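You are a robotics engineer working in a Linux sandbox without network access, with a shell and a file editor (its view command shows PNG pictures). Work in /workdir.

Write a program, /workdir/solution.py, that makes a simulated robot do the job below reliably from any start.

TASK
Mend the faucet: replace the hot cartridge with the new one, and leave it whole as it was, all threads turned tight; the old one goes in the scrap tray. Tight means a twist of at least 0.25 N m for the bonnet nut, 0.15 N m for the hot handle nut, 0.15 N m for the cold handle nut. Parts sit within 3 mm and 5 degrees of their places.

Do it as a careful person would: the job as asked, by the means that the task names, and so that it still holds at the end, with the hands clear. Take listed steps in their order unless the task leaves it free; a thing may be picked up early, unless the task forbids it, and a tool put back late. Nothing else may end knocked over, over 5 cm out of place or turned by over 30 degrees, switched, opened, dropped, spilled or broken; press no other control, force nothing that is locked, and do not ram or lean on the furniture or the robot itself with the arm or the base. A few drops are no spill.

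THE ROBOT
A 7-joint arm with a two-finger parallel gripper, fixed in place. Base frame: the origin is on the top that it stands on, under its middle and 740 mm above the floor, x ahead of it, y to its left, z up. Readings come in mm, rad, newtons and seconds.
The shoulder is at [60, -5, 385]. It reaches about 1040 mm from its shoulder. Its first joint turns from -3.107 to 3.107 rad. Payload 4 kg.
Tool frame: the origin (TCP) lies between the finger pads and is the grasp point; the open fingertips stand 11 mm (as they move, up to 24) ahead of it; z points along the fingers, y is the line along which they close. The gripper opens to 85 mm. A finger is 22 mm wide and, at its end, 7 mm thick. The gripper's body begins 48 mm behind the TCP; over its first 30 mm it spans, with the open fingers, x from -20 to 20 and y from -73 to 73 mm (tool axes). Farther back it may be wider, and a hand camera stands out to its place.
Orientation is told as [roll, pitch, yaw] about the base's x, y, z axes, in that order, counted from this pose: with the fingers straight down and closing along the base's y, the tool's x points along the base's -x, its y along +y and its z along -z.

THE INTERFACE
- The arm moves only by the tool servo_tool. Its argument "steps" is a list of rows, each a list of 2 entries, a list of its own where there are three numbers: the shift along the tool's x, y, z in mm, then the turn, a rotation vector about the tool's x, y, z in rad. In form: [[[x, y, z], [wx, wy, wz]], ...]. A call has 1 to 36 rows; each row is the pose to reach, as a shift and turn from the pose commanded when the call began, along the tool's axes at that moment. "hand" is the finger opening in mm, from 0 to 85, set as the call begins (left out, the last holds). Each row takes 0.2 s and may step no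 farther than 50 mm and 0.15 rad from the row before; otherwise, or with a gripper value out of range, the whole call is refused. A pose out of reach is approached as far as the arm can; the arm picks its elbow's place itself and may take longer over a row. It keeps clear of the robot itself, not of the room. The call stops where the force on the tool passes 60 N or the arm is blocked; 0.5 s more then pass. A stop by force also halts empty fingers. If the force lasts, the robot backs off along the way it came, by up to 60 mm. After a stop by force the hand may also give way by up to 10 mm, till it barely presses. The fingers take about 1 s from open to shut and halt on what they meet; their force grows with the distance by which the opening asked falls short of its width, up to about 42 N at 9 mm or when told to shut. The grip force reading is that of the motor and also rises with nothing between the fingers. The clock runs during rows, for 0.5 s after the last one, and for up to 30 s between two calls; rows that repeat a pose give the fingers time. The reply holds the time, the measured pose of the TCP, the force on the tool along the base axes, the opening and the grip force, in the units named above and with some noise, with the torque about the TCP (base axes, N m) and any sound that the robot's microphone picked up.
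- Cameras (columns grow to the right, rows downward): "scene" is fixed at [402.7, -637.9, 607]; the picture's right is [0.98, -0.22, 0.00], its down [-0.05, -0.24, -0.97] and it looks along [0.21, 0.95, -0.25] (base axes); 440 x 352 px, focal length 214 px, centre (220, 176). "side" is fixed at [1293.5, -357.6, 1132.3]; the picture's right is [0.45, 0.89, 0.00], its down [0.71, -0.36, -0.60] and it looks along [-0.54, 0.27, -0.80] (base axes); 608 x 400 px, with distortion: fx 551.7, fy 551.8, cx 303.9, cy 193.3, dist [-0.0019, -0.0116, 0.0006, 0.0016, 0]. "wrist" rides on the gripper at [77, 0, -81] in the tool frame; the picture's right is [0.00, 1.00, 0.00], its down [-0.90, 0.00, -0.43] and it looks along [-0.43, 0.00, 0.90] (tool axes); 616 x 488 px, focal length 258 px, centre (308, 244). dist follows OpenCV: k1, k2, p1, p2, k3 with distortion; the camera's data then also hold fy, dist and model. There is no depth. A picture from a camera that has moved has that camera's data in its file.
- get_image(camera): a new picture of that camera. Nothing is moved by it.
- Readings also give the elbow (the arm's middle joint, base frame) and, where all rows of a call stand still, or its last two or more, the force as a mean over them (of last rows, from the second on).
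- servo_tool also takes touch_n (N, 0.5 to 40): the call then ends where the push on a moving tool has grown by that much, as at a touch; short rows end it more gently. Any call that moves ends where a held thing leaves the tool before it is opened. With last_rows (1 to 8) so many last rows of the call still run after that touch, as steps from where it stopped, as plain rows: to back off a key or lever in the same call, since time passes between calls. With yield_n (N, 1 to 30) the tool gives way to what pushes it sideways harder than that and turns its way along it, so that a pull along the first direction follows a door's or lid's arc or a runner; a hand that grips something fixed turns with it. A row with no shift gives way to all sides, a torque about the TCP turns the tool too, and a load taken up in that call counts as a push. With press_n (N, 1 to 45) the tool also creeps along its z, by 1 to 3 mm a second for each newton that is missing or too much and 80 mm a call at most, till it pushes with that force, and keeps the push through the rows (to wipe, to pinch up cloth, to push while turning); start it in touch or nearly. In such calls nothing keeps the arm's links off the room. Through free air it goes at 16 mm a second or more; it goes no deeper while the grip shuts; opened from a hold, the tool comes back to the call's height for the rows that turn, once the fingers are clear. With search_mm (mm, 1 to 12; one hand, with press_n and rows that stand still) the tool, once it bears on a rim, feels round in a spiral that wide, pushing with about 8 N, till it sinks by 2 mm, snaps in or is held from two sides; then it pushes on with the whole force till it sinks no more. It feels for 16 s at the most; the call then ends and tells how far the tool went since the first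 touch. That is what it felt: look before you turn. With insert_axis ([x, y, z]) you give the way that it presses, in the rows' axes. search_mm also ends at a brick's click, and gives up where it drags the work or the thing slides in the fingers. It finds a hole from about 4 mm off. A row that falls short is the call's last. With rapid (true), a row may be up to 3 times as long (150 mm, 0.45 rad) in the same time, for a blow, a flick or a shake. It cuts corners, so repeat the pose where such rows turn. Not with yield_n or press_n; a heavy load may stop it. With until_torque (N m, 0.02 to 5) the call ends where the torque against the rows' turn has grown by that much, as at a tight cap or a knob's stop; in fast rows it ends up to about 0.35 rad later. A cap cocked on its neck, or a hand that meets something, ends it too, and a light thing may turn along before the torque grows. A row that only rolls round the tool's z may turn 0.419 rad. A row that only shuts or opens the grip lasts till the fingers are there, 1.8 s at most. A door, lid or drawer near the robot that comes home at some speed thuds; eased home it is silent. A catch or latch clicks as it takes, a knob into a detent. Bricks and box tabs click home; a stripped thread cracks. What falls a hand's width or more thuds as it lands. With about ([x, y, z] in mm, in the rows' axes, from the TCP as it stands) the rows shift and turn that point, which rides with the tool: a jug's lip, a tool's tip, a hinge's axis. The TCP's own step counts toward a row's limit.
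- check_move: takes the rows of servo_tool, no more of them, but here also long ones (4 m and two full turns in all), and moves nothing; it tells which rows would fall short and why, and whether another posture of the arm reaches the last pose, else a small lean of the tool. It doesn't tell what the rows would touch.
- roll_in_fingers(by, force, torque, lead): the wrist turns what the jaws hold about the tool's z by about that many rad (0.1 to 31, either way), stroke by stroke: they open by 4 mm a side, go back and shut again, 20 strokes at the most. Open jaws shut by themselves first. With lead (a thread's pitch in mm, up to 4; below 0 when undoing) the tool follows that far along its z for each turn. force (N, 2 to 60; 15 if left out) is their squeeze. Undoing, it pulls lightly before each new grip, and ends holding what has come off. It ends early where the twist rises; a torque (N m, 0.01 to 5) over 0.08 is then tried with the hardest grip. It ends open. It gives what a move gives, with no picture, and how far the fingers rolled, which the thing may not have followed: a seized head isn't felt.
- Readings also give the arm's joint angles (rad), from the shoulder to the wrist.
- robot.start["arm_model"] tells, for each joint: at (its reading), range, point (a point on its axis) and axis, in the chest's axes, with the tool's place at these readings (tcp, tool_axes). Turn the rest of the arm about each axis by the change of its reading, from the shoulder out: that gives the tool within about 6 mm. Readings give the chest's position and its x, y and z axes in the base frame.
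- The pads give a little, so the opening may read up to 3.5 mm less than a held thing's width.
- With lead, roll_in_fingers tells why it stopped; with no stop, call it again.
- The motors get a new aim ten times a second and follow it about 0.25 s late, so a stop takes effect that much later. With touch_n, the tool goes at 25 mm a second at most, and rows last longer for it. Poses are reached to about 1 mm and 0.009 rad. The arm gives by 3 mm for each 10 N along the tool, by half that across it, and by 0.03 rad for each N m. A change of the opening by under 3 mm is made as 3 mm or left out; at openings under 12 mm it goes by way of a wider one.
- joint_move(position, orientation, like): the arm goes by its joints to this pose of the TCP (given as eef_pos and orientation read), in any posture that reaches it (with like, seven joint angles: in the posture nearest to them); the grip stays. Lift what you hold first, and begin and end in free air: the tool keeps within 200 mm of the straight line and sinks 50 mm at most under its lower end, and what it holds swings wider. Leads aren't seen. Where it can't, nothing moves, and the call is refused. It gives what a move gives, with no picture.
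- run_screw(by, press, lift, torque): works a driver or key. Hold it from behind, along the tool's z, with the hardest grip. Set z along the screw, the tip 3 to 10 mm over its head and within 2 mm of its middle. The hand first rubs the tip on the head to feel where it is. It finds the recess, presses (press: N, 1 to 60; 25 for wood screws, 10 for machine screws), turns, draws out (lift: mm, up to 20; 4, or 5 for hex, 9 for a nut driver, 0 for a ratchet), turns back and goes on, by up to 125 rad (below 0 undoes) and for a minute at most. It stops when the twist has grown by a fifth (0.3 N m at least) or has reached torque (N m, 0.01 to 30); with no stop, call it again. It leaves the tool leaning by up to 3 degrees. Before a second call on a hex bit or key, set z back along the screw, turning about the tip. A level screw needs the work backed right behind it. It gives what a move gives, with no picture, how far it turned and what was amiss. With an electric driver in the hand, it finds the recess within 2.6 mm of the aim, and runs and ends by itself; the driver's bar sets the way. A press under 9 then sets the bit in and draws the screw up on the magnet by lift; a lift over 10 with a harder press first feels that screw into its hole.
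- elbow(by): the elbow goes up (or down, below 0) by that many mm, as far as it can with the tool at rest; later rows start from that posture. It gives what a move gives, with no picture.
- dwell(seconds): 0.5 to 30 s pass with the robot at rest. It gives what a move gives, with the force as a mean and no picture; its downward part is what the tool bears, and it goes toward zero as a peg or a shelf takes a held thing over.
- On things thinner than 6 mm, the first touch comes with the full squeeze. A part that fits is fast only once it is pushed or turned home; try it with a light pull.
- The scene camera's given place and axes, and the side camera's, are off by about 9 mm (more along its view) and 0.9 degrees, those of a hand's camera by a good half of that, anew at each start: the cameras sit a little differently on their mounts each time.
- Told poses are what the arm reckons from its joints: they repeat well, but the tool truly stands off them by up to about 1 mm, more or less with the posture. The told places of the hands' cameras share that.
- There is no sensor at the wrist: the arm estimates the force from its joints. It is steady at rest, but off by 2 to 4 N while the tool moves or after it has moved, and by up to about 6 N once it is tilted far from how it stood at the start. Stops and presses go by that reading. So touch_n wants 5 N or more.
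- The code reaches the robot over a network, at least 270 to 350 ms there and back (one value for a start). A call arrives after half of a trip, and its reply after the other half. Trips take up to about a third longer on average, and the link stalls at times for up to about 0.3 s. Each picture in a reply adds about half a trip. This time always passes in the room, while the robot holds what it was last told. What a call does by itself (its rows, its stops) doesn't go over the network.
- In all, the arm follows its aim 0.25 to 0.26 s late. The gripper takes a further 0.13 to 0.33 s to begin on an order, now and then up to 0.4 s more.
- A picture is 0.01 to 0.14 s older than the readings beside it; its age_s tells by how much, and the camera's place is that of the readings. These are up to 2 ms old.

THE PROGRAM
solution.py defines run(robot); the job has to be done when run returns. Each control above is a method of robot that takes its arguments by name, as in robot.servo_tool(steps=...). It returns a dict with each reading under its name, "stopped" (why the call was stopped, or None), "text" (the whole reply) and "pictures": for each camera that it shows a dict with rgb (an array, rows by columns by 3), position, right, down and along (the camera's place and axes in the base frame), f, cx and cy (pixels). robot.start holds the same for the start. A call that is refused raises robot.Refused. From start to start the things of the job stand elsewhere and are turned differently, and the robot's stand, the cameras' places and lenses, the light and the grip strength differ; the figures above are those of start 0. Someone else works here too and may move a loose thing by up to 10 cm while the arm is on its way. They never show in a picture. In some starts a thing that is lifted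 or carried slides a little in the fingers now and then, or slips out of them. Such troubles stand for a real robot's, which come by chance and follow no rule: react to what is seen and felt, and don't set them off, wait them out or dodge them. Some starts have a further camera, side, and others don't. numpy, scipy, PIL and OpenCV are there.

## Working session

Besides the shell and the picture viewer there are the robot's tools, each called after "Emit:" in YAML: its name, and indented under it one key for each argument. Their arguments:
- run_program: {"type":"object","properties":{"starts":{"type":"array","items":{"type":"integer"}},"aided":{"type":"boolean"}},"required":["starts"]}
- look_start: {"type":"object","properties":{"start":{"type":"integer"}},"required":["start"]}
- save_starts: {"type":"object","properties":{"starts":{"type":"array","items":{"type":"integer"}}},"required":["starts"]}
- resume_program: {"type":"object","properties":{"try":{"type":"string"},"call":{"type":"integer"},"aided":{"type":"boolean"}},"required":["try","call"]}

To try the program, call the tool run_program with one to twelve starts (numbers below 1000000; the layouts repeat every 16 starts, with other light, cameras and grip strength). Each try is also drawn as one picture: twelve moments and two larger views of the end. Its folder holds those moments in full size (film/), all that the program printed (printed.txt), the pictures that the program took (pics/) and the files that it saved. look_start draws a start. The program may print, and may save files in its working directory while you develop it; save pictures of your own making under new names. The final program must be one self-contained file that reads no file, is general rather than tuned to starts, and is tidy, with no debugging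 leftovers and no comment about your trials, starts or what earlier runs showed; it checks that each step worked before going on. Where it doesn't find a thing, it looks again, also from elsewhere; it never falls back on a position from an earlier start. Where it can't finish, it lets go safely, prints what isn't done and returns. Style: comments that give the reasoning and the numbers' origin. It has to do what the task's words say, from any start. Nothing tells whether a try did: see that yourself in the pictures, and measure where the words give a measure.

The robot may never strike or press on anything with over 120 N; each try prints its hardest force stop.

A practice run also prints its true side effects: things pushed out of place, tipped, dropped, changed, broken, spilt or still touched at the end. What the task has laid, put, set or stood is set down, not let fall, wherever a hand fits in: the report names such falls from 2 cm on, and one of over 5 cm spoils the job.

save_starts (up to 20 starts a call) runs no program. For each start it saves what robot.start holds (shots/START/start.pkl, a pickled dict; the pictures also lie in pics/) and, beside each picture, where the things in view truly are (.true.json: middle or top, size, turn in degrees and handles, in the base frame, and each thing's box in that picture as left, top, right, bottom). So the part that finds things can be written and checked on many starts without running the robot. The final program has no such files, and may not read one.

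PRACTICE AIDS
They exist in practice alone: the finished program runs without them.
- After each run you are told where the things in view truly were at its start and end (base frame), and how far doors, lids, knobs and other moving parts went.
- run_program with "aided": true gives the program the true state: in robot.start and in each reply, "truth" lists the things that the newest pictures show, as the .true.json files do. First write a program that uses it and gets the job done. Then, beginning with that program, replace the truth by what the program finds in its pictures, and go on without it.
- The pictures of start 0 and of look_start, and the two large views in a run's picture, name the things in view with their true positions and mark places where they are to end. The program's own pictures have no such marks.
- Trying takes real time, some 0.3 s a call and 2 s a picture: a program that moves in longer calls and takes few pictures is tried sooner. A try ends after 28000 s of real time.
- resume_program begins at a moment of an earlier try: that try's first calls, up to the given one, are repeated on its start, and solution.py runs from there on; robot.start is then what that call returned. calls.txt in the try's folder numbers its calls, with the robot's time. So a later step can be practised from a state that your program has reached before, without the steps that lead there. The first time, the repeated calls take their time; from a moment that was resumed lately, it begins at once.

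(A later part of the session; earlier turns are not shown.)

Emit:
run_program:
  starts: [216,217,218,219,220,221,222,223]
  aided: true

```text
start 216: the program ran to its end; ended at 1446 s after 595 calls; force stops 0; side effects: faucet hot bonnet was dropped, not set down; faucet worn cartridge was dropped, not set down; faucet hot bell was dropped, not set down; picture: runs/070_start216/film.png
truly, at the start (base frame, mm): new cartridge middle [761.0, 60.0, 40.0], turned 26.0 degrees; trim bell middle [399.0, -10.0, 83.0], turned 0.0 degrees; cross handle middle [399.0, -10.0, 121.0], turned 0.0 degrees; trim bell middle [601.0, -10.0, 83.0], turned 0.0 degrees; cross handle middle [601.0, -10.0, 121.0], turned 0.0 degrees; hot handle nut middle [399.0, -10.0, 135.0], turned 0.0 degrees; cold handle nut middle [601.0, -10.0, 135.0], turned 0.0 degrees; scrap tray inside top [755.0, 182.0, 4.0], turned 6.0 degrees; leaflet middle [402.0, 317.0, 133.0], turned 14.0 degrees
truly, at the end (base frame, mm): new cartridge middle [399.0, -10.0, 96.0], turned 47.0 degrees; trim bell middle [370.0, 111.0, 28.0], turned 14.0 degrees; cross handle middle [459.0, 144.0, 7.0], turned 49.0 degrees; trim bell middle [601.0, -10.0, 83.0], turned 0.0 degrees; cross handle middle [601.0, -10.0, 121.0], turned 0.0 degrees; bonnet nut middle [478.0, 133.0, 21.0], turned 31.0 degrees; hot handle nut middle [299.0, 109.0, 7.0], turned -4.0 degrees; cold handle nut middle [601.0, -10.0, 135.0], turned 0.0 degrees; hot cartridge middle [752.0, 184.0, 15.0], turned -163.0 degrees; scrap tray inside top [755.0, 182.0, 4.0], turned 6.0 degrees; leaflet middle [402.0, 317.0, 133.0], turned 14.0 degrees
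new cartridge from [357, 69, 161] at ([396, 107, 11], 90) calls 12 
  299 park new cartridge 90 -> 90
  320 park new cartridge 90 -> 0
   375 search bonnet nut from [81, 67, 183] at ([0, 0, 68], 0) calls 12 
While fitting the bonnet nut: the fingers closed to 22 mm, not to 38.
  408 examine bonnet nut off [79.0, 143.0, -46.0] t 25 vs 0 0.41 200
   396 search bonnet nut from None at ([0, 0, 67], 0) calls 12 
While fitting the bonnet nut: the fingers closed to 22 mm, not to 38.
  428 examine bonnet nut off [79.0, 143.0, -46.0] t 25 vs 0 0.39 188
   416 search bonnet nut from None at ([0, 0, 67], 0) calls 12 
While fitting the bonnet nut: the fingers closed to 22 mm, not to 38.
  448 examine bonnet nut off [79.0, 143.0, -46.0] t 25 vs 0 0.42 211
   436 search bonnet nut from None at ([0, 0, 67], 0) calls 12 
While fitting the bonnet nut: the fingers closed to 22 mm, not to 38.
  468 examine bonnet nut off [79.0, 143.0, -47.0] t 25 vs 0 0.40 198
   456 search bonnet nut from None at ([0, 0, 68], 0) calls 12 
While fitting the bonnet nut: the fingers closed to 22 mm, not to 38.
  488 examine bonnet nut off [79.0, 143.0, -47.0] t 25 vs 0 0.41 203
   476 search bonnet nut from None at ([0, 0, 68], 0) calls 12 
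While fitting the bonnet nut: the fingers closed to 22 mm, not to 38.
  508 examine bonnet nut off [79.0, 143.0, -47.0] t 25 vs 0 0.39 187
   496 search bonnet nut from None at ([0, 0, 68], 0) calls 12 
While fitting the bonnet nut: the fingers closed to 22 mm, not to 38.
  528 examine bonnet nut off [79.0, 143.0, -47.0] t 25 vs 0 0.39 190
   516 search bonnet nut from None at ([0, 0, 68], 0) calls 12 
While fitting the bonnet nut: the fingers closed to 22 mm, not to 38.
  548 examine bonnet nut off [79.0, 143.0, -46.0] t 25 vs 0 0.42 207
   536 search bonnet nut from None at ([0, 0, 67], 0) calls 12 
While fitting the bonnet nut: the fingers closed to 22 mm, not to 38.
  568 examine bonnet nut off [79.0, 143.0, -46.0] t 25 vs 0 0.42 210
   556 search bonnet nut from None at ([0, 0, 68], 0) calls 12 
While fitting the bonnet nut: the fingers closed to 22 mm, not to 38.
  588 examine bonnet nut off [79.0, 143.0, -46.0] t 25 vs 0 0.41 203
   576 search bonnet nut from None at ([0, 0, 67], 0) calls 12 
While fitting the bonnet nut: the fingers closed to 22 mm, not to 38.
Stopped: twelve attempts went wrong. Not done: fitting the bonnet nut, fitting the trim bell, fitting the cross handle, fitting the handle nut, checking the cold handle nut.
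calls 595 cpu 184

start 217: the program ran to its end; ended at 1327 s after 598 calls; force stops 0; side effects: faucet hot bonnet was dropped, not set down; faucet hot bell was dropped, not set down; faucet hot handle was dropped, not set down; faucet worn cartridge was dropped, not set down; picture: runs/070_start217/film.png
truly, at the start (base frame, mm): new cartridge middle [398.0, 254.0, 40.0], turned 173.0 degrees; trim bell middle [395.0, 169.0, 83.0], turned 45.0 degrees; cross handle middle [395.0, 169.0, 121.0], turned 45.0 degrees; trim bell middle [538.0, 312.0, 83.0], turned 45.0 degrees; cross handle middle [538.0, 312.0, 121.0], turned 45.0 degrees; hot handle nut middle [395.0, 169.0, 135.0], turned 45.0 degrees; cold handle nut middle [538.0, 312.0, 135.0], turned 45.0 degrees; scrap tray inside top [714.0, 430.0, 4.0], turned 74.0 degrees
truly, at the end (base frame, mm): new cartridge middle [400.0, 323.0, 11.0], turned -17.0 degrees; trim bell middle [352.0, 13.0, 24.0], turned -17.0 degrees; cross handle middle [224.0, 137.0, 7.0], turned 156.0 degrees; trim bell middle [538.0, 312.0, 83.0], turned 45.0 degrees; cross handle middle [538.0, 312.0, 121.0], turned 45.0 degrees; bonnet nut middle [432.0, 55.0, 19.0], turned 83.0 degrees; hot handle nut middle [353.0, 81.0, 7.0], turned -93.0 degrees; cold handle nut middle [538.0, 312.0, 135.0], turned 45.0 degrees; hot cartridge middle [717.0, 433.0, 15.0], turned 89.0 degrees; scrap tray inside top [714.0, 430.0, 4.0], turned 74.0 degrees; leaflet middle [276.0, 392.0, 133.0], turned 45.0 degrees
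   85 search handle nut from [-130, -18, 145] at ([-92, -33, 7], 180) calls 23 
   131 search cross handle from [-85, 87, 180] at ([-144, 98, 7], 180) calls 23 
   176 search trim bell from [-47, -30, 180] at ([-141, -80, 24], 91) calls 23 
   252 search bonnet nut from [271, 62, 200] at ([244, 88, 19], 90) calls 22 
   299 search old cartridge from [126, -22, 212] at ([20, 114, 11], 90) calls 28 
   375 search new cartridge from None at ([62, 58, 39], 0) calls 21 
  375 TRACK LOST new cartridge [22.07, 0.23, 0.64]
   399 search new cartridge from None at ([62, 58, 39], 0) calls 21 
  399 TRACK LOST new cartridge [24.08, 0.25, 0.64]
   423 search new cartridge from None at ([62, 58, 39], 0) calls 21 
  423 TRACK LOST new cartridge [25.96, 0.23, 0.65]
  447 track new cartridge off [1.0, -1.0, 1.0] t 0 vs 0 0.30 shown 0.59
   461 search new cartridge from [155, 83, 80] at ([175, 86, 11], 90) calls 22 
  493 make room new cartridge [175.0, 86.0, 11.0]
  517 park bonnet nut 90 -> 90
  549 make room new cartridge [175.0, 86.0, 11.0]
  559 rake new cartridge 90 want 50 gain 44 of 45
  571 make room new cartridge [130.0, 88.0, 11.0]
  582 rake new cartridge 90 want 25 gain 25 of 25
  596 make room new cartridge [113.0, 106.0, 11.0]
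Stopped: the hand cannot get at the new cartridge. Not done: fitting the new cartridge, fitting the bonnet nut, fitting the trim bell, fitting the cross handle, fitting the handle nut, checking the cold handle nut.
calls 598 cpu 287

start 218: the program ran to its end; ended at 344 s after 129 calls; force stops 0; side effects: none; picture: runs/070_start218/film.png
truly, at the start (base frame, mm): new cartridge middle [583.0, -102.0, 40.0], turned -109.0 degrees; trim bell middle [299.0, -10.0, 83.0], turned 0.0 degrees; cross handle middle [299.0, -10.0, 121.0], turned 0.0 degrees; trim bell middle [501.0, -10.0, 83.0], turned 0.0 degrees; cross handle middle [501.0, -10.0, 121.0], turned 0.0 degrees; hot handle nut middle [299.0, -10.0, 135.0], turned 0.0 degrees; cold handle nut middle [501.0, -10.0, 135.0], turned 0.0 degrees; scrap tray inside top [684.0, 165.0, 4.0], turned 36.0 degrees
truly, at the end (base frame, mm): new cartridge middle [583.0, -102.0, 40.0], turned -109.0 degrees; trim bell middle [299.0, -10.0, 83.0], turned 0.0 degrees; cross handle middle [299.0, -10.0, 121.0], turned 0.0 degrees; trim bell middle [501.0, -10.0, 83.0], turned 0.0 degrees; cross handle middle [501.0, -10.0, 121.0], turned 0.0 degrees; hot handle nut middle [312.0, 39.0, 7.0], turned -65.0 degrees; cold handle nut middle [501.0, -10.0, 135.0], turned 0.0 degrees; scrap tray inside top [684.0, 165.0, 4.0], turned 36.0 degrees; leaflet middle [323.0, 346.0, 133.0], turned -2.0 degrees
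  96 EXAMINE NO handle nut off [9.0, 88.0, -53.0] t 180 vs 0 0.21 57
  127 EXAMINE NO handle nut off [-3.0, -5.0, -5.0] t 180 vs 90 0.12 -30
   78 search handle nut from [10, 105, 180] at None calls 49 [13. 49.  7.]
Stopped: search budget. Not done: taking off the handle nut, taking off the cross handle, taking off the trim bell, taking off the bonnet nut, scrapping the old cartridge, fitting the new cartridge, fitting the bonnet nut, fitting the trim bell, fitting the cross handle, fitting the handle nut, checking the cold handle nut.
calls 129 cpu 70

start 219: the program ran to its end; ended at 1052 s after 418 calls; force stops 0; side effects: none; picture: runs/070_start219/film.png
truly, at the start (base frame, mm): new cartridge middle [430.0, 303.0, 40.0], turned 104.0 degrees; trim bell middle [325.0, 310.0, 83.0], turned 45.0 degrees; cross handle middle [325.0, 310.0, 121.0], turned 45.0 degrees; trim bell middle [467.0, 453.0, 83.0], turned 45.0 degrees; cross handle middle [467.0, 453.0, 121.0], turned 45.0 degrees; hot handle nut middle [325.0, 310.0, 135.0], turned 45.0 degrees; cold handle nut middle [467.0, 453.0, 135.0], turned 45.0 degrees; scrap tray inside top [621.0, 589.0, 4.0], turned -118.0 degrees; leaflet middle [31.0, 428.0, 133.0], turned 31.0 degrees
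truly, at the end (base frame, mm): new cartridge middle [430.0, 303.0, 40.0], turned 104.0 degrees; trim bell middle [220.0, 351.0, 26.0], turned -16.0 degrees; cross handle middle [181.0, 323.0, 7.0], turned 2.0 degrees; trim bell middle [467.0, 453.0, 83.0], turned 45.0 degrees; cross handle middle [467.0, 453.0, 121.0], turned 45.0 degrees; hot handle nut middle [235.0, 194.0, 7.0], turned 27.0 degrees; cold handle nut middle [467.0, 453.0, 135.0], turned 45.0 degrees; hot cartridge middle [325.0, 310.0, 96.0], turned 45.0 degrees; scrap tray inside top [621.0, 589.0, 4.0], turned -118.0 degrees; leaflet middle [23.0, 439.0, 133.0], turned 34.0 degrees
   90 search cross handle from [0, 0, 141] at ([0, 0, 121], 0) calls 12 
   140 search trim bell from [6, 87, 180] at ([-45, 103, 26], 111) calls 12 
   198 search bonnet nut from [36, 31, 180] at ([0, 0, 67], 0) calls 12 
While taking off the bonnet nut: the fingers closed to 22 mm, not to 38.
   219 search bonnet nut from None at ([0, 0, 67], 0) calls 12 
While taking off the bonnet nut: the fingers closed to 22 mm, not to 38.
   239 search bonnet nut from None at ([0, 0, 67], 0) calls 12 
While taking off the bonnet nut: the fingers closed to 22 mm, not to 38.
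   259 search bonnet nut from None at ([0, 0, 67], 0) calls 12 
While taking off the bonnet nut: the fingers closed to 22 mm, not to 38.
   279 search bonnet nut from None at ([0, 0, 67], 0) calls 12 
While taking off the bonnet nut: the fingers closed to 22 mm, not to 38.
   299 search bonnet nut from None at ([0, 0, 68], 0) calls 12 
While taking off the bonnet nut: the fingers closed to 22 mm, not to 38.
   319 search bonnet nut from None at ([0, 0, 67], 0) calls 12 
While taking off the bonnet nut: the fingers closed to 22 mm, not to 38.
   339 search bonnet nut from None at ([0, 0, 67], 0) calls 12 
While taking off the bonnet nut: the fingers closed to 22 mm, not to 38.
   359 search bonnet nut from None at ([0, 0, 67], 0) calls 12 
While taking off the bonnet nut: the fingers closed to 22 mm, not to 38.
   379 search bonnet nut from None at ([0, 0, 67], 0) calls 12 
While taking off the bonnet nut: the fingers closed to 22 mm, not to 38.
   399 search bonnet nut from None at ([0, 0, 67], 0) calls 12 
While taking off the bonnet nut: the fingers closed to 22 mm, not to 38.
Stopped: twelve attempts went wrong. Not done: taking off the bonnet nut, scrapping the old cartridge, fitting the new cartridge, fitting the bonnet nut, fitting the trim bell, fitting the cross handle, fitting the handle nut, checking the cold handle nut.
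calls 418 cpu 191

start 220: the program ran to its end; ended at 1132 s after 459 calls; force stops 0; side effects: none; picture: runs/070_start220/film.png
truly, at the start (base frame, mm): new cartridge middle [807.0, 15.0, 40.0], turned -129.0 degrees; trim bell middle [449.0, 40.0, 83.0], turned 0.0 degrees; cross handle middle [449.0, 40.0, 121.0], turned 0.0 degrees; trim bell middle [651.0, 40.0, 83.0], turned 0.0 degrees; cross handle middle [651.0, 40.0, 121.0], turned 0.0 degrees; hot handle nut middle [449.0, 40.0, 135.0], turned 0.0 degrees; cold handle nut middle [651.0, 40.0, 135.0], turned 0.0 degrees; scrap tray inside top [872.0, 134.0, 4.0], turned -25.0 degrees; leaflet middle [472.0, 316.0, 133.0], turned 5.0 degrees
truly, at the end (base frame, mm): new cartridge middle [449.0, 40.0, 95.0], turned -129.0 degrees; trim bell middle [449.0, 40.0, 83.0], turned 0.0 degrees; cross handle middle [449.0, 40.0, 121.0], turned 0.0 degrees; trim bell middle [651.0, 40.0, 83.0], turned 0.0 degrees; cross handle middle [651.0, 40.0, 121.0], turned 0.0 degrees; hot handle nut middle [449.0, 40.0, 135.0], turned -39.0 degrees; cold handle nut middle [651.0, 40.0, 135.0], turned -6.0 degrees; hot cartridge middle [828.0, 125.0, 44.0], turned 1.0 degrees; scrap tray inside top [872.0, 134.0, 4.0], turned -25.0 degrees; scrap tray middle [872.0, 134.0, 14.0], turned -25.0 degrees; leaflet middle [472.0, 316.0, 133.0], turned 5.0 degrees
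   113 search trim bell from [13, 31, 180] at ([0, 0, 82], 0) calls 12 
   190 search bonnet nut from [-85, 116, 128] at ([-70, 39, 14], 0) calls 12 
While fitting the new cartridge: it slipped out of the fingers.
   382 search handle nut from [-129, 71, 112] at ([-116, 71, 7], 0) calls 12 
The faucet is mended.
calls 459 cpu 84

start 221: the program ran to its end; ended at 1189 s after 483 calls; force stops 0; side effects: none; picture: runs/070_start221/film.png
truly, at the start (base frame, mm): new cartridge middle [777.0, -176.0, 40.0], turned 97.0 degrees; trim bell middle [499.0, -60.0, 83.0], turned 0.0 degrees; cross handle middle [499.0, -60.0, 121.0], turned 0.0 degrees; trim bell middle [701.0, -60.0, 83.0], turned 0.0 degrees; cross handle middle [701.0, -60.0, 121.0], turned 0.0 degrees; hot handle nut middle [499.0, -60.0, 135.0], turned 0.0 degrees; cold handle nut middle [701.0, -60.0, 135.0], turned 0.0 degrees; scrap tray inside top [848.0, 27.0, 4.0], turned -69.0 degrees
truly, at the end (base frame, mm): new cartridge middle [499.0, -60.0, 95.0], turned 97.0 degrees; trim bell middle [499.0, -60.0, 83.0], turned 164.0 degrees; cross handle middle [499.0, -60.0, 121.0], turned 0.0 degrees; trim bell middle [701.0, -60.0, 83.0], turned 0.0 degrees; cross handle middle [701.0, -60.0, 121.0], turned 0.0 degrees; hot handle nut middle [499.0, -60.0, 135.0], turned -39.0 degrees; cold handle nut middle [701.0, -60.0, 135.0], turned -5.0 degrees; hot cartridge middle [839.0, 22.0, 44.0], turned 0.0 degrees; scrap tray inside top [848.0, 27.0, 4.0], turned -69.0 degrees; scrap tray middle [848.0, 27.0, 14.0], turned -69.0 degrees
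   74 search handle nut from [-130, 72, 92] at ([-131, 74, 7], 0) calls 12 
   124 search trim bell from [5, 117, 57] at ([-32, 99, 24], 91) calls 12 
  314 park trim bell 91 -> 90
  335 park trim bell 91 -> 0
While fitting the trim bell: the arm was stopped in free air: out of reach.
   346 search trim bell from None at ([-7, 132, 27], 0) calls 14 
   407 search handle nut from [-71, 47, 166] at ([-92, 62, 7], 0) calls 12 
The faucet is mended.
calls 483 cpu 99

start 222: the program ran to its end; ended at 983 s after 379 calls; force stops 0; side effects: faucet worn cartridge was dropped, not set down; picture: runs/070_start222/film.png
truly, at the start (base frame, mm): new cartridge middle [789.0, -155.0, 40.0], turned -132.0 degrees; trim bell middle [399.0, -60.0, 83.0], turned 0.0 degrees; cross handle middle [399.0, -60.0, 121.0], turned 0.0 degrees; trim bell middle [601.0, -60.0, 83.0], turned 0.0 degrees; cross handle middle [601.0, -60.0, 121.0], turned 0.0 degrees; hot handle nut middle [399.0, -60.0, 135.0], turned 0.0 degrees; cold handle nut middle [601.0, -60.0, 135.0], turned 0.0 degrees; scrap tray inside top [793.0, 104.0, 4.0], turned -22.0 degrees
truly, at the end (base frame, mm): new cartridge middle [789.0, -155.0, 40.0], turned -132.0 degrees; trim bell middle [177.0, 49.0, 24.0], turned -145.0 degrees; cross handle middle [404.0, 87.0, 7.0], turned 31.0 degrees; trim bell middle [601.0, -60.0, 83.0], turned 0.0 degrees; cross handle middle [601.0, -60.0, 121.0], turned 0.0 degrees; bonnet nut middle [285.0, 149.0, 15.0], turned -26.0 degrees; hot handle nut middle [314.0, 88.0, 7.0], turned -110.0 degrees; cold handle nut middle [601.0, -60.0, 135.0], turned 0.0 degrees; hot cartridge middle [501.0, -1.0, 11.0], turned -167.0 degrees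; scrap tray inside top [793.0, 104.0, 4.0], turned -22.0 degrees
   76 search handle nut from [-4, 17, 180] at ([0, 0, 137], 0) calls 12 
   178 search trim bell from [110, 118, 128] at ([-222, 109, 24], 91) calls 12 
   237 search bonnet nut from [-3, 19, 180] at ([0, 0, 84], 0) calls 12 
  341 EXAMINE NO old cartridge off [113.0, 43.0, -74.0] t 90 vs 90 0.14 -56
  347 EXAMINE NO old cartridge off [-7.0, 24.0, -15.0] t 90 vs 66 0.25 29
  359 EXAMINE NO old cartridge off [-116.0, -151.0, -0.0] t 90 vs 90 0.27 33
  364 EXAMINE NO old cartridge off [-85.0, -259.0, -16.0] t 90 vs 64 0.18 2
   317 search old cartridge from [215, 73, 210] at None calls 60 None
Stopped: search budget. Not done: scrapping the old cartridge, fitting the new cartridge, fitting the bonnet nut, fitting the trim bell, fitting the cross handle, fitting the handle nut, checking the cold handle nut.
calls 379 cpu 152

start 223: the program ran to its end; ended at 1381 s after 556 calls; force stops 0; side effects: none; picture: runs/070_start223/film.png
truly, at the start (base frame, mm): new cartridge middle [828.0, -96.0, 40.0], turned -131.0 degrees; trim bell middle [399.0, -10.0, 83.0], turned 0.0 degrees; cross handle middle [399.0, -10.0, 121.0], turned 0.0 degrees; trim bell middle [601.0, -10.0, 83.0], turned 0.0 degrees; cross handle middle [601.0, -10.0, 121.0], turned 0.0 degrees; hot handle nut middle [399.0, -10.0, 135.0], turned 0.0 degrees; cold handle nut middle [601.0, -10.0, 135.0], turned 0.0 degrees; scrap tray inside top [760.0, 91.0, 4.0], turned 172.0 degrees
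truly, at the end (base frame, mm): new cartridge middle [400.0, -10.0, 95.0], turned -127.0 degrees; trim bell middle [399.0, -11.0, 83.0], turned 56.0 degrees; cross handle middle [399.0, -10.0, 121.0], turned 178.0 degrees; trim bell middle [601.0, -10.0, 83.0], turned 0.0 degrees; cross handle middle [601.0, -10.0, 121.0], turned 0.0 degrees; hot handle nut middle [399.0, -10.0, 135.0], turned -49.0 degrees; cold handle nut middle [601.0, -10.0, 135.0], turned -4.0 degrees; hot cartridge middle [764.0, 92.0, 44.0], turned 1.0 degrees; scrap tray inside top [760.0, 91.0, 4.0], turned 172.0 degrees; scrap tray middle [760.0, 91.0, 14.0], turned 172.0 degrees; leaflet middle [416.0, 238.0, 133.0], turned 8.0 degrees
   95 search cross handle from [125, 117, 145] at ([207, 92, 7], 180) calls 12 
  218 in hand new cartridge off [1.0, 0.0, -0.0] t 0 vs 0 moved 0.8 0.58
   297 search trim bell from [50, 103, 63] at ([89, 83, 24], 91) calls 12 
  322 park trim bell 91 -> 90
  349 park trim bell 91 -> 0
  385 make room cross handle [207.0, 92.0, 7.0]
  394 rake cross handle 180 want 25 gain 24 of 24
  406 park cross handle 180 -> 180
  427 park cross handle 180 -> 76
   471 search handle nut from [-21, 30, 168] at ([-38, 47, 60], 0) calls 12 
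  494 in hand handle nut off [-2.0, 2.0, -2.0] t 0 vs 0 moved -0.2 0.45
The faucet is mended.
calls 556 cpu 113
```

```bash
cd /workdir && wc -l src/*.py && cat src/a_geometry.py src/b_arm.py
```

```text
   125 src/a_geometry.py
   283 src/b_arm.py
   325 src/c_world.py
   468 src/d_vision.py
  1031 src/e_job.py
  2232 total
"""Replaces the hot cartridge of a two-handle faucet.

The hot side comes apart from the top (handle nut, cross handle, trim bell, bonnet nut), the parts wait
on the table, the old cartridge goes into the scrap tray, and the stack is rebuilt round the new one.

Everything is found with the wrist camera, whose mount is calibrated on the faucet's two index discs.
A part is recognised by laying the outline of its model over the edges in the pictures. Grips and ways
are planned against plain solids that stand for the things. Each step checks its result; after a mishap
the part is sought again, set upright if it has fallen over, and the step starts anew.

Lengths are in mm, angles in rad, forces in N, all in the base frame unless a name says otherwise.
"""
from collections import namedtuple
from contextlib import suppress
from dataclasses import dataclass, field, replace
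from functools import cached_property, lru_cache
from itertools import chain, islice, product

import cv2
import numpy as np
from scipy import ndimage, optimize
from scipy.spatial.transform import Rotation

UP = np.array([0.0, 0.0, 1.0])
TURN = 2 * np.pi


class Failure(Exception):
    """A step that could not be completed."""


class Mishap(Failure):
    """A grip that missed or was lost, or a thing that was not where it had been: worth another try."""


# ---------------------------------------------------------------------------------------- geometry


def vec(*values):
    return np.array(values, float)


def unit(v):
    return v / np.linalg.norm(v, axis=-1, keepdims=True)


def wrap(angle):
    return (angle + np.pi) % TURN - np.pi


def rot(rotvec):
    return Rotation.from_rotvec(rotvec).as_matrix()


def rotvec(R):
    return Rotation.from_matrix(R).as_rotvec()


def swing(a, b):
    """Rotation vector of the shortest turn from direction a to direction b."""
    axis = np.cross(a, b)
    sine = np.linalg.norm(axis)
    if sine < 1e-9:
        return np.zeros(3) if a @ b > 0 else np.pi * unit(np.cross(a, [0.6, 0.8, 0.1]))
    return axis / sine * np.arctan2(sine, a @ b)


class Pose(namedtuple("Pose", "p R")):
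    """A frame: its origin p, and its axes as the columns of R."""

    def __matmul__(self, other):
        return Pose(self.p + self.R @ other.p, self.R @ other.R)

    def inverse(self):
        return Pose(-self.R.T @ self.p, self.R.T)

    def out(self, points):
        """Points given in this frame, told in its parent frame."""
        return np.asarray(points, float) @ self.R.T + self.p

    def into(self, points):
        return (np.asarray(points, float) - self.p) @ self.R

    def raised(self, height):
        return Pose(self.p + height * UP, self.R)

    def shifted(self, shift):
        return Pose(self.p + shift, self.R)

    def backed(self, distance):
        """This frame, drawn back along its own z axis."""
        return Pose(self.p - distance * self.axis, self.R)

    def spun(self, angle, about):
        """This frame, turned about the upright line through a point."""
        R = rot(angle * UP)
        return Pose(about + R @ (self.p - about), R @ self.R)

    @property
    def axis(self):
        return self.R[:, 2]

    @property
    def tilt(self):
        return np.arccos(np.clip(self.R[2, 2], -1, 1))

    @property
    def yaw(self):
        return np.arctan2(self.R[1, 0], self.R[0, 0])


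def upright(p, yaw=0.0):
    """A frame with its z axis straight up."""
    return Pose(np.array(p, float), rot(yaw * UP))


ORIGIN = upright([0, 0, 0])


def ring(radius, count, height=0.0):
    """Points evenly spread over a level circle round the z axis."""
    angles = np.arange(count) * TURN / count
    return np.column_stack([radius * np.cos(angles), radius * np.sin(angles), np.full(count, height)])


# --------------------------------------------------------------------------------------------- arm

# The tool's axes at orientation zero, and the wrist camera's place in the tool frame, as the robot's data tell.
FINGERS_DOWN = np.diag([-1.0, 1.0, -1.0])
CAMERA = vec(77, 0, -81)
# From arm_model: the shoulder, the wrist centre's distance behind the TCP, and how near and far the
# elbow's range lets that centre be (243 and 735), less a margin.
SHOULDER = vec(60, 0, 385)
WRIST_BACK = 309.5
REACH = (246.0, 720.0)
# The links' lengths, and the elbow with the upper arm upright. A wrist that is nearer to that point than the
# forearm is long would lean the upper arm backward, toward the post and the shelves behind the robot.
UPPER_ARM, FOREARM = 420.0, 314.0
ELBOW_UP = SHOULDER + UPPER_ARM * UP
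# The last joint ends at 3.05; well before that the arm helps it by swinging its elbow far out.
ROLL_LIMIT = 2.5


def tool_axes(yaw, pitch=0.0):
    """Fingers down, then leaned about their closing line: a positive pitch raises the camera."""
    return rot(yaw * UP) @ FINGERS_DOWN @ rot([0, pitch, 0])


def wrist_of(pose):
    return pose.p - WRIST_BACK * pose.axis


def bearing(point):
    """The point's direction from the shoulder, seen from above."""
    return np.arctan2(point[1] - SHOULDER[1], point[0] - SHOULDER[0])


def lean_and_roll(pose):
    """The tool's lean from straight down, and the last joint's angle with the elbow straight up."""
    lean = swing(-UP, pose.axis)
    level = rot(-lean) @ pose.R @ FINGERS_DOWN
    return lean, wrap(np.arctan2(level[1, 0], level[0, 0]) - bearing(wrist_of(pose)) + np.pi)


def shortfall(pose):
    """The shift that brings the wrist to where the arm can have it."""
    wrist = wrist_of(pose)
    outward = unit((wrist - SHOULDER) * [1, 1, 0])
    nearest = np.sqrt(max(FOREARM ** 2 - (wrist - ELBOW_UP)[2] ** 2, 0))
    offset = wrist - SHOULDER + outward * max(nearest - (wrist - SHOULDER) @ outward, 0)
    return SHOULDER + unit(offset) * np.clip(np.linalg.norm(offset), *REACH) - wrist


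def elbow_of(pose, aside=0.0):
    """Where the elbow is when it has swung aside from its highest place by this angle."""
    offset = wrist_of(pose) - SHOULDER
    distance = np.linalg.norm(offset)
    rise = np.arccos(np.clip((distance ** 2 + UPPER_ARM ** 2 - FOREARM ** 2) / (2 * distance * UPPER_ARM), -1, 1))
    return SHOULDER + UPPER_ARM * rot(aside * unit(offset)) @ rot(rise * unit(np.cross(offset, UP))) @ unit(offset)


def in_reach(pose):
    """The wrist bends by 2.04 at most. A lean turns the fifth joint, which uses up roll of the seventh."""
    lean, roll = lean_and_roll(pose)
    return (np.linalg.norm(shortfall(pose)) < 1 and pose.axis @ unit(wrist_of(pose) - elbow_of(pose)) > np.cos(1.9)
            and abs(roll) <= ROLL_LIMIT - max(np.linalg.norm(lean) - 0.15, 0))


def stretch(points):
    """The level distance of points from the shoulder."""
    return np.linalg.norm((points - SHOULDER)[..., :2], axis=-1)


def pulled_into_reach(pose):
    return Pose(pose.p + shortfall(pose), pose.R)


def leaned_into_reach(pose):
    """Makes up for the last 10 mm of reach by leaning the tool about its fingertips; the pads take that."""
    shift = shortfall(pose)
    shift *= 10 / max(np.linalg.norm(shift), 10)
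    tips, R = pose.out([0, 0, 20]), rot(np.cross(shift, pose.axis) / WRIST_BACK) @ pose.R
    return Pose(tips - 20 * R[:, 2], R)


def tip_lead(opening):
    """How far the fingertips stand ahead of the TCP: 11 when open, 24 when shut, on links 57 long."""
    return 24.0 - 54.0 * (1 - np.sqrt(1 - (opening / 114.3 - 0.094) ** 2))


def straight(a, b, step):
    """Rows on the straight way from a to b. They turn by 0.12 rad at most, of the 0.15 that a row may."""
    turn = rotvec(a.R.T @ b.R)
    count = int(max(np.linalg.norm(b.p - a.p) / step, np.linalg.norm(turn) / 0.12)) + 1
    return [Pose(a.p + (b.p - a.p) * s, a.R @ rot(turn * s)) for s in np.arange(1, count + 1) / count]


def sweep(a, b, step, roll_a=None):
    """Rows from a to b that swing the wrist round the shoulder and keep the last joint in its range."""
    def coordinates(pose):
        lean, roll = lean_and_roll(pose)
        wrist = wrist_of(pose)
        return np.r_[stretch(wrist), bearing(wrist), pose.p[2], roll, lean]

    def pose_at(c):
        R = rot(c[4:]) @ tool_axes(c[3] + c[1] - np.pi)
        p = SHOULDER + c[0] * vec(np.cos(c[1]), np.sin(c[1]), 0) + WRIST_BACK * R[:, 2]
        return pulled_into_reach(Pose(vec(p[0], p[1], c[2]), R))

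    start, end = coordinates(a), coordinates(b)
    if roll_a is not None:
        start[3] = roll_a
    change = end - start
    angle = abs(change[3] + change[1]) + np.linalg.norm(change[4:])
    count = int(max(1.2 * np.linalg.norm(b.p - a.p) / step, angle / 0.12)) + 1
    return [pose_at(start + change * k / count) for k in range(1, count)] + [b]


class Arm:
    """Absolute moves on top of servo_tool, whose rows count from the pose last commanded."""

    def __init__(self, robot):
        self.robot = robot
        self.reply = robot.start
        self.aim = self.pose        # the pose last commanded
        self.load = None            # the part that the fingers are meant to hold
        self.fell_short = False     # whether the present posture has failed to reach a pose
        self.faucet = None          # its frame tells where the wall is

    @property
    def pose(self):
        """The tool's pose as last read."""
        R = Rotation.from_euler("xyz", self.reply["orientation"]).as_matrix() @ FINGERS_DOWN
        return Pose(np.array(self.reply["eef_pos"], float), R)

    @property
    def roll(self):
        """The tool's roll as lean_and_roll reckons it, but on the turn that the last joint is really on."""
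        joint = self.reply["joint angles"][6]
        return joint + wrap(lean_and_roll(self.aim)[1] - joint)

    @property
    def opening(self):
        return self.reply["opening"]

    @property
    def holds(self):
        """Whether the fingers still have their load. When it is gone they shut, or close on the valve's stem."""
        return self.load is not None and self.opening > self.load.least_opening

    @property
    def contorted(self):
        """A lean past the forearm's line can leave the wrist folded the other way, its roll half a turn off."""
        fifth, sixth = self.reply["joint angles"][4:6]
        return self.fell_short or abs(wrap(fifth)) > 2 or (sixth < -0.4 and self.aim.axis[2] < -0.95)

    def servo(self, rows, end, **options):
        """One call that ends on the pose end; True if it got there."""
        self.reply = self.robot.servo_tool(steps=[[list(map(float, v)) for v in row] for row in rows], **options)
        done = not self.reply["stopped"] and "out of reach" not in self.reply["text"]
        self.aim = end if done else self.pose
        if self.load and (not self.holds or "left the tool" in self.reply["text"]):
            raise Mishap("it slipped out of the fingers")
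        return done

    def follow(self, poses, **options):
        """Runs the poses as rows and comes to rest on the last; False if it was stopped on the way."""
        poses = [row for a, b in zip([self.aim] + poses, poses) for row in straight(a, b, 45)]
        while poses:
            steps = [self.aim.inverse() @ pose for pose in poses[:22]]
            rows = [(step.p, rotvec(step.R)) for step in steps]
            # Toward half a turn, the rotation vectors of two rows may draw farther apart than is allowed.
            gaps = np.linalg.norm(np.diff([turn for _, turn in rows], axis=0), axis=1)
            count = 1 + np.argmax(np.r_[gaps > 0.145, True])
            end, poses = poses[count - 1], poses[count:]
            if not self.servo(rows[:count] + rows[-1:] * (not poses), end, **options):
                return False
        return True

    def can_follow(self, poses):
        """Asks the arm, as the way that its wrist folds in a steep lean depends on how it got there."""
        picks = np.unique(np.linspace(0, len(poses) - 1, 36).astype(int))
        steps = [self.aim.inverse() @ poses[index] for index in picks]
        with suppress(self.robot.Refused):
            reply = self.robot.check_move(steps=[[step.p.tolist(), rotvec(step.R).tolist()] for step in steps])
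            return "fall short" not in reply["text"]
        return False

    def trust_reading(self, share):
        """In free air a miss is partly joint friction, partly a wrong idea of the commanded pose.

        Friction leaves about 1 mm and 0.009 rad, so a miss of nearly three times that is all of the second kind.
        """
        miss = self.aim.inverse() @ self.pose
        turn = rotvec(miss.R)
        if np.linalg.norm(miss.p) > 2.5 or np.linalg.norm(turn) > 0.025:
            share = 1.0
        self.aim = self.aim @ Pose(miss.p * share, rot(turn * share))

    def glide(self, poses):
        """A move through free air. If something stops it, it goes back by three rows."""
        way = [self.aim] + poses
        # The elbow swings aside by itself as the wrist rolls, so near the wall it is watched every few rows.
        watched = self.faucet is not None and wall_gap(self.faucet, SHOULDER) < UPPER_ARM + 15
        count = 5 if watched else len(poses)
        for first in range(0, len(poses), count):
            if watched:
                self.mind_elbow()
            if not self.follow(poses[first:first + count]):
                why, self.fell_short = self.reply["stopped"] or "out of reach", not self.reply["stopped"]
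                reached = np.argmin([np.linalg.norm(pose.out(CAMERA) - self.pose.out(CAMERA)) for pose in way])
                self.follow(straight(self.aim, way[max(reached - 3, 0)], 10))
                raise Mishap("the arm was stopped in free air: " + why)
        self.trust_reading(0.3)

    def mind_elbow(self):
        """Raises the elbow again if it has swung toward the wall, to within a link's thickness of touching."""
        if wall_gap(self.faucet, self.reply["elbow"]) < min(wall_gap(self.faucet, elbow_of(self.aim)) - 20, 180):
            self.reply = self.robot.elbow(by=300)

    def line(self, goal, step=30.0):
        self.glide(straight(self.aim, goal, step))

    def settle(self, goal):
        """Goes to the goal, and again if the joints' friction left it over 0.9 mm or 0.009 rad away."""
        for _ in range(3):
            self.line(goal)
            miss = goal.inverse() @ self.pose
            if max(np.linalg.norm(miss.p), 100 * np.linalg.norm(rotvec(miss.R))) <= 0.9:
                break

    def stroke(self, angle, lead=0.0):
        """Rolls the tool about its z (clockwise from above), advancing by the lead for each turn."""
        # A row that only rolls may turn by 0.419 rad.
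        count = int(abs(angle) / 0.4) + 1
        rows = [(vec(0, 0, lead * a / TURN), vec(0, 0, a)) for a in angle * np.arange(1, count + 1) / count]
        if not self.servo(rows, self.aim @ Pose(rows[-1][0], rot(rows[-1][1]))):
            raise Mishap("the wrist was stopped in a turn")

    def twist(self, angle, torque, lead):
        """Turns a nut on by the angle at most, and opens; True if it stood the torque."""
        self.reply = self.robot.roll_in_fingers(by=angle, force=40, torque=torque, lead=lead)
        self.aim = self.pose
        return "rose to the torque" in (self.reply["stopped"] or "")

    def feel(self, goal, force=6.0, step=2.0):
        """Goes slowly toward the goal; True if a touch ended the move. The force reading wanders by 4 N."""
        return not self.follow(straight(self.aim, goal, step), touch_n=force)

    def shove(self, height, force):
        """Works the tool straight up or down by the height; False if that takes more than the force.

        Under load the arm gives sideways too, which would cock a part in its bore. So each short step is
        aimed anew from the reading, and at the end the load is let off.
        """
        start, way, done = self.aim, np.sign(height), False
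        for _ in range(16):
            gone = self.pose.p[2] - start.p[2]
            done = (height - gone) * way < 1
            if done or -way * self.reply["contact_force"][2] > force:
                break
            self.follow([self.aim @ self.pose.inverse() @ leaned_into_reach(start.raised(gone + 4 * way))])
        self.follow(straight(self.aim, self.pose, 5))
        return done

    def find_hole(self):
        """Feels round for 3 mm under a light push."""
        self.follow([self.aim] * 14, press_n=8, search_mm=3)
        self.aim = self.pose

    def unfold(self, toward):
        """Goes high up, then by the joints into the plain posture: elbow up, fingers down, facing the point."""
        self.follow([pulled_into_reach(pose) for pose in straight(self.aim, self.aim.raised(420 - self.aim.p[2]), 25)])
        angle, self.fell_short = float(bearing(toward)), False
        position = SHOULDER + vec(450 * np.cos(angle), 450 * np.sin(angle), 35)
        with suppress(self.robot.Refused):
            self.reply = self.robot.joint_move(position=position.tolist(), orientation=[0, 0, wrap(angle + np.pi)],
                                               like=[angle, 0.3, 0, 1.5, 0, 1.3, 0])
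        self.aim = self.pose

    def grip(self, opening):
        self.servo([(np.zeros(3), np.zeros(3))], self.aim, hand=float(opening))

    def wait(self, seconds):
        self.reply = self.robot.dwell(seconds=seconds)

    def picture(self):
        return self.robot.get_image(camera="wrist")["pictures"]["wrist"]
```

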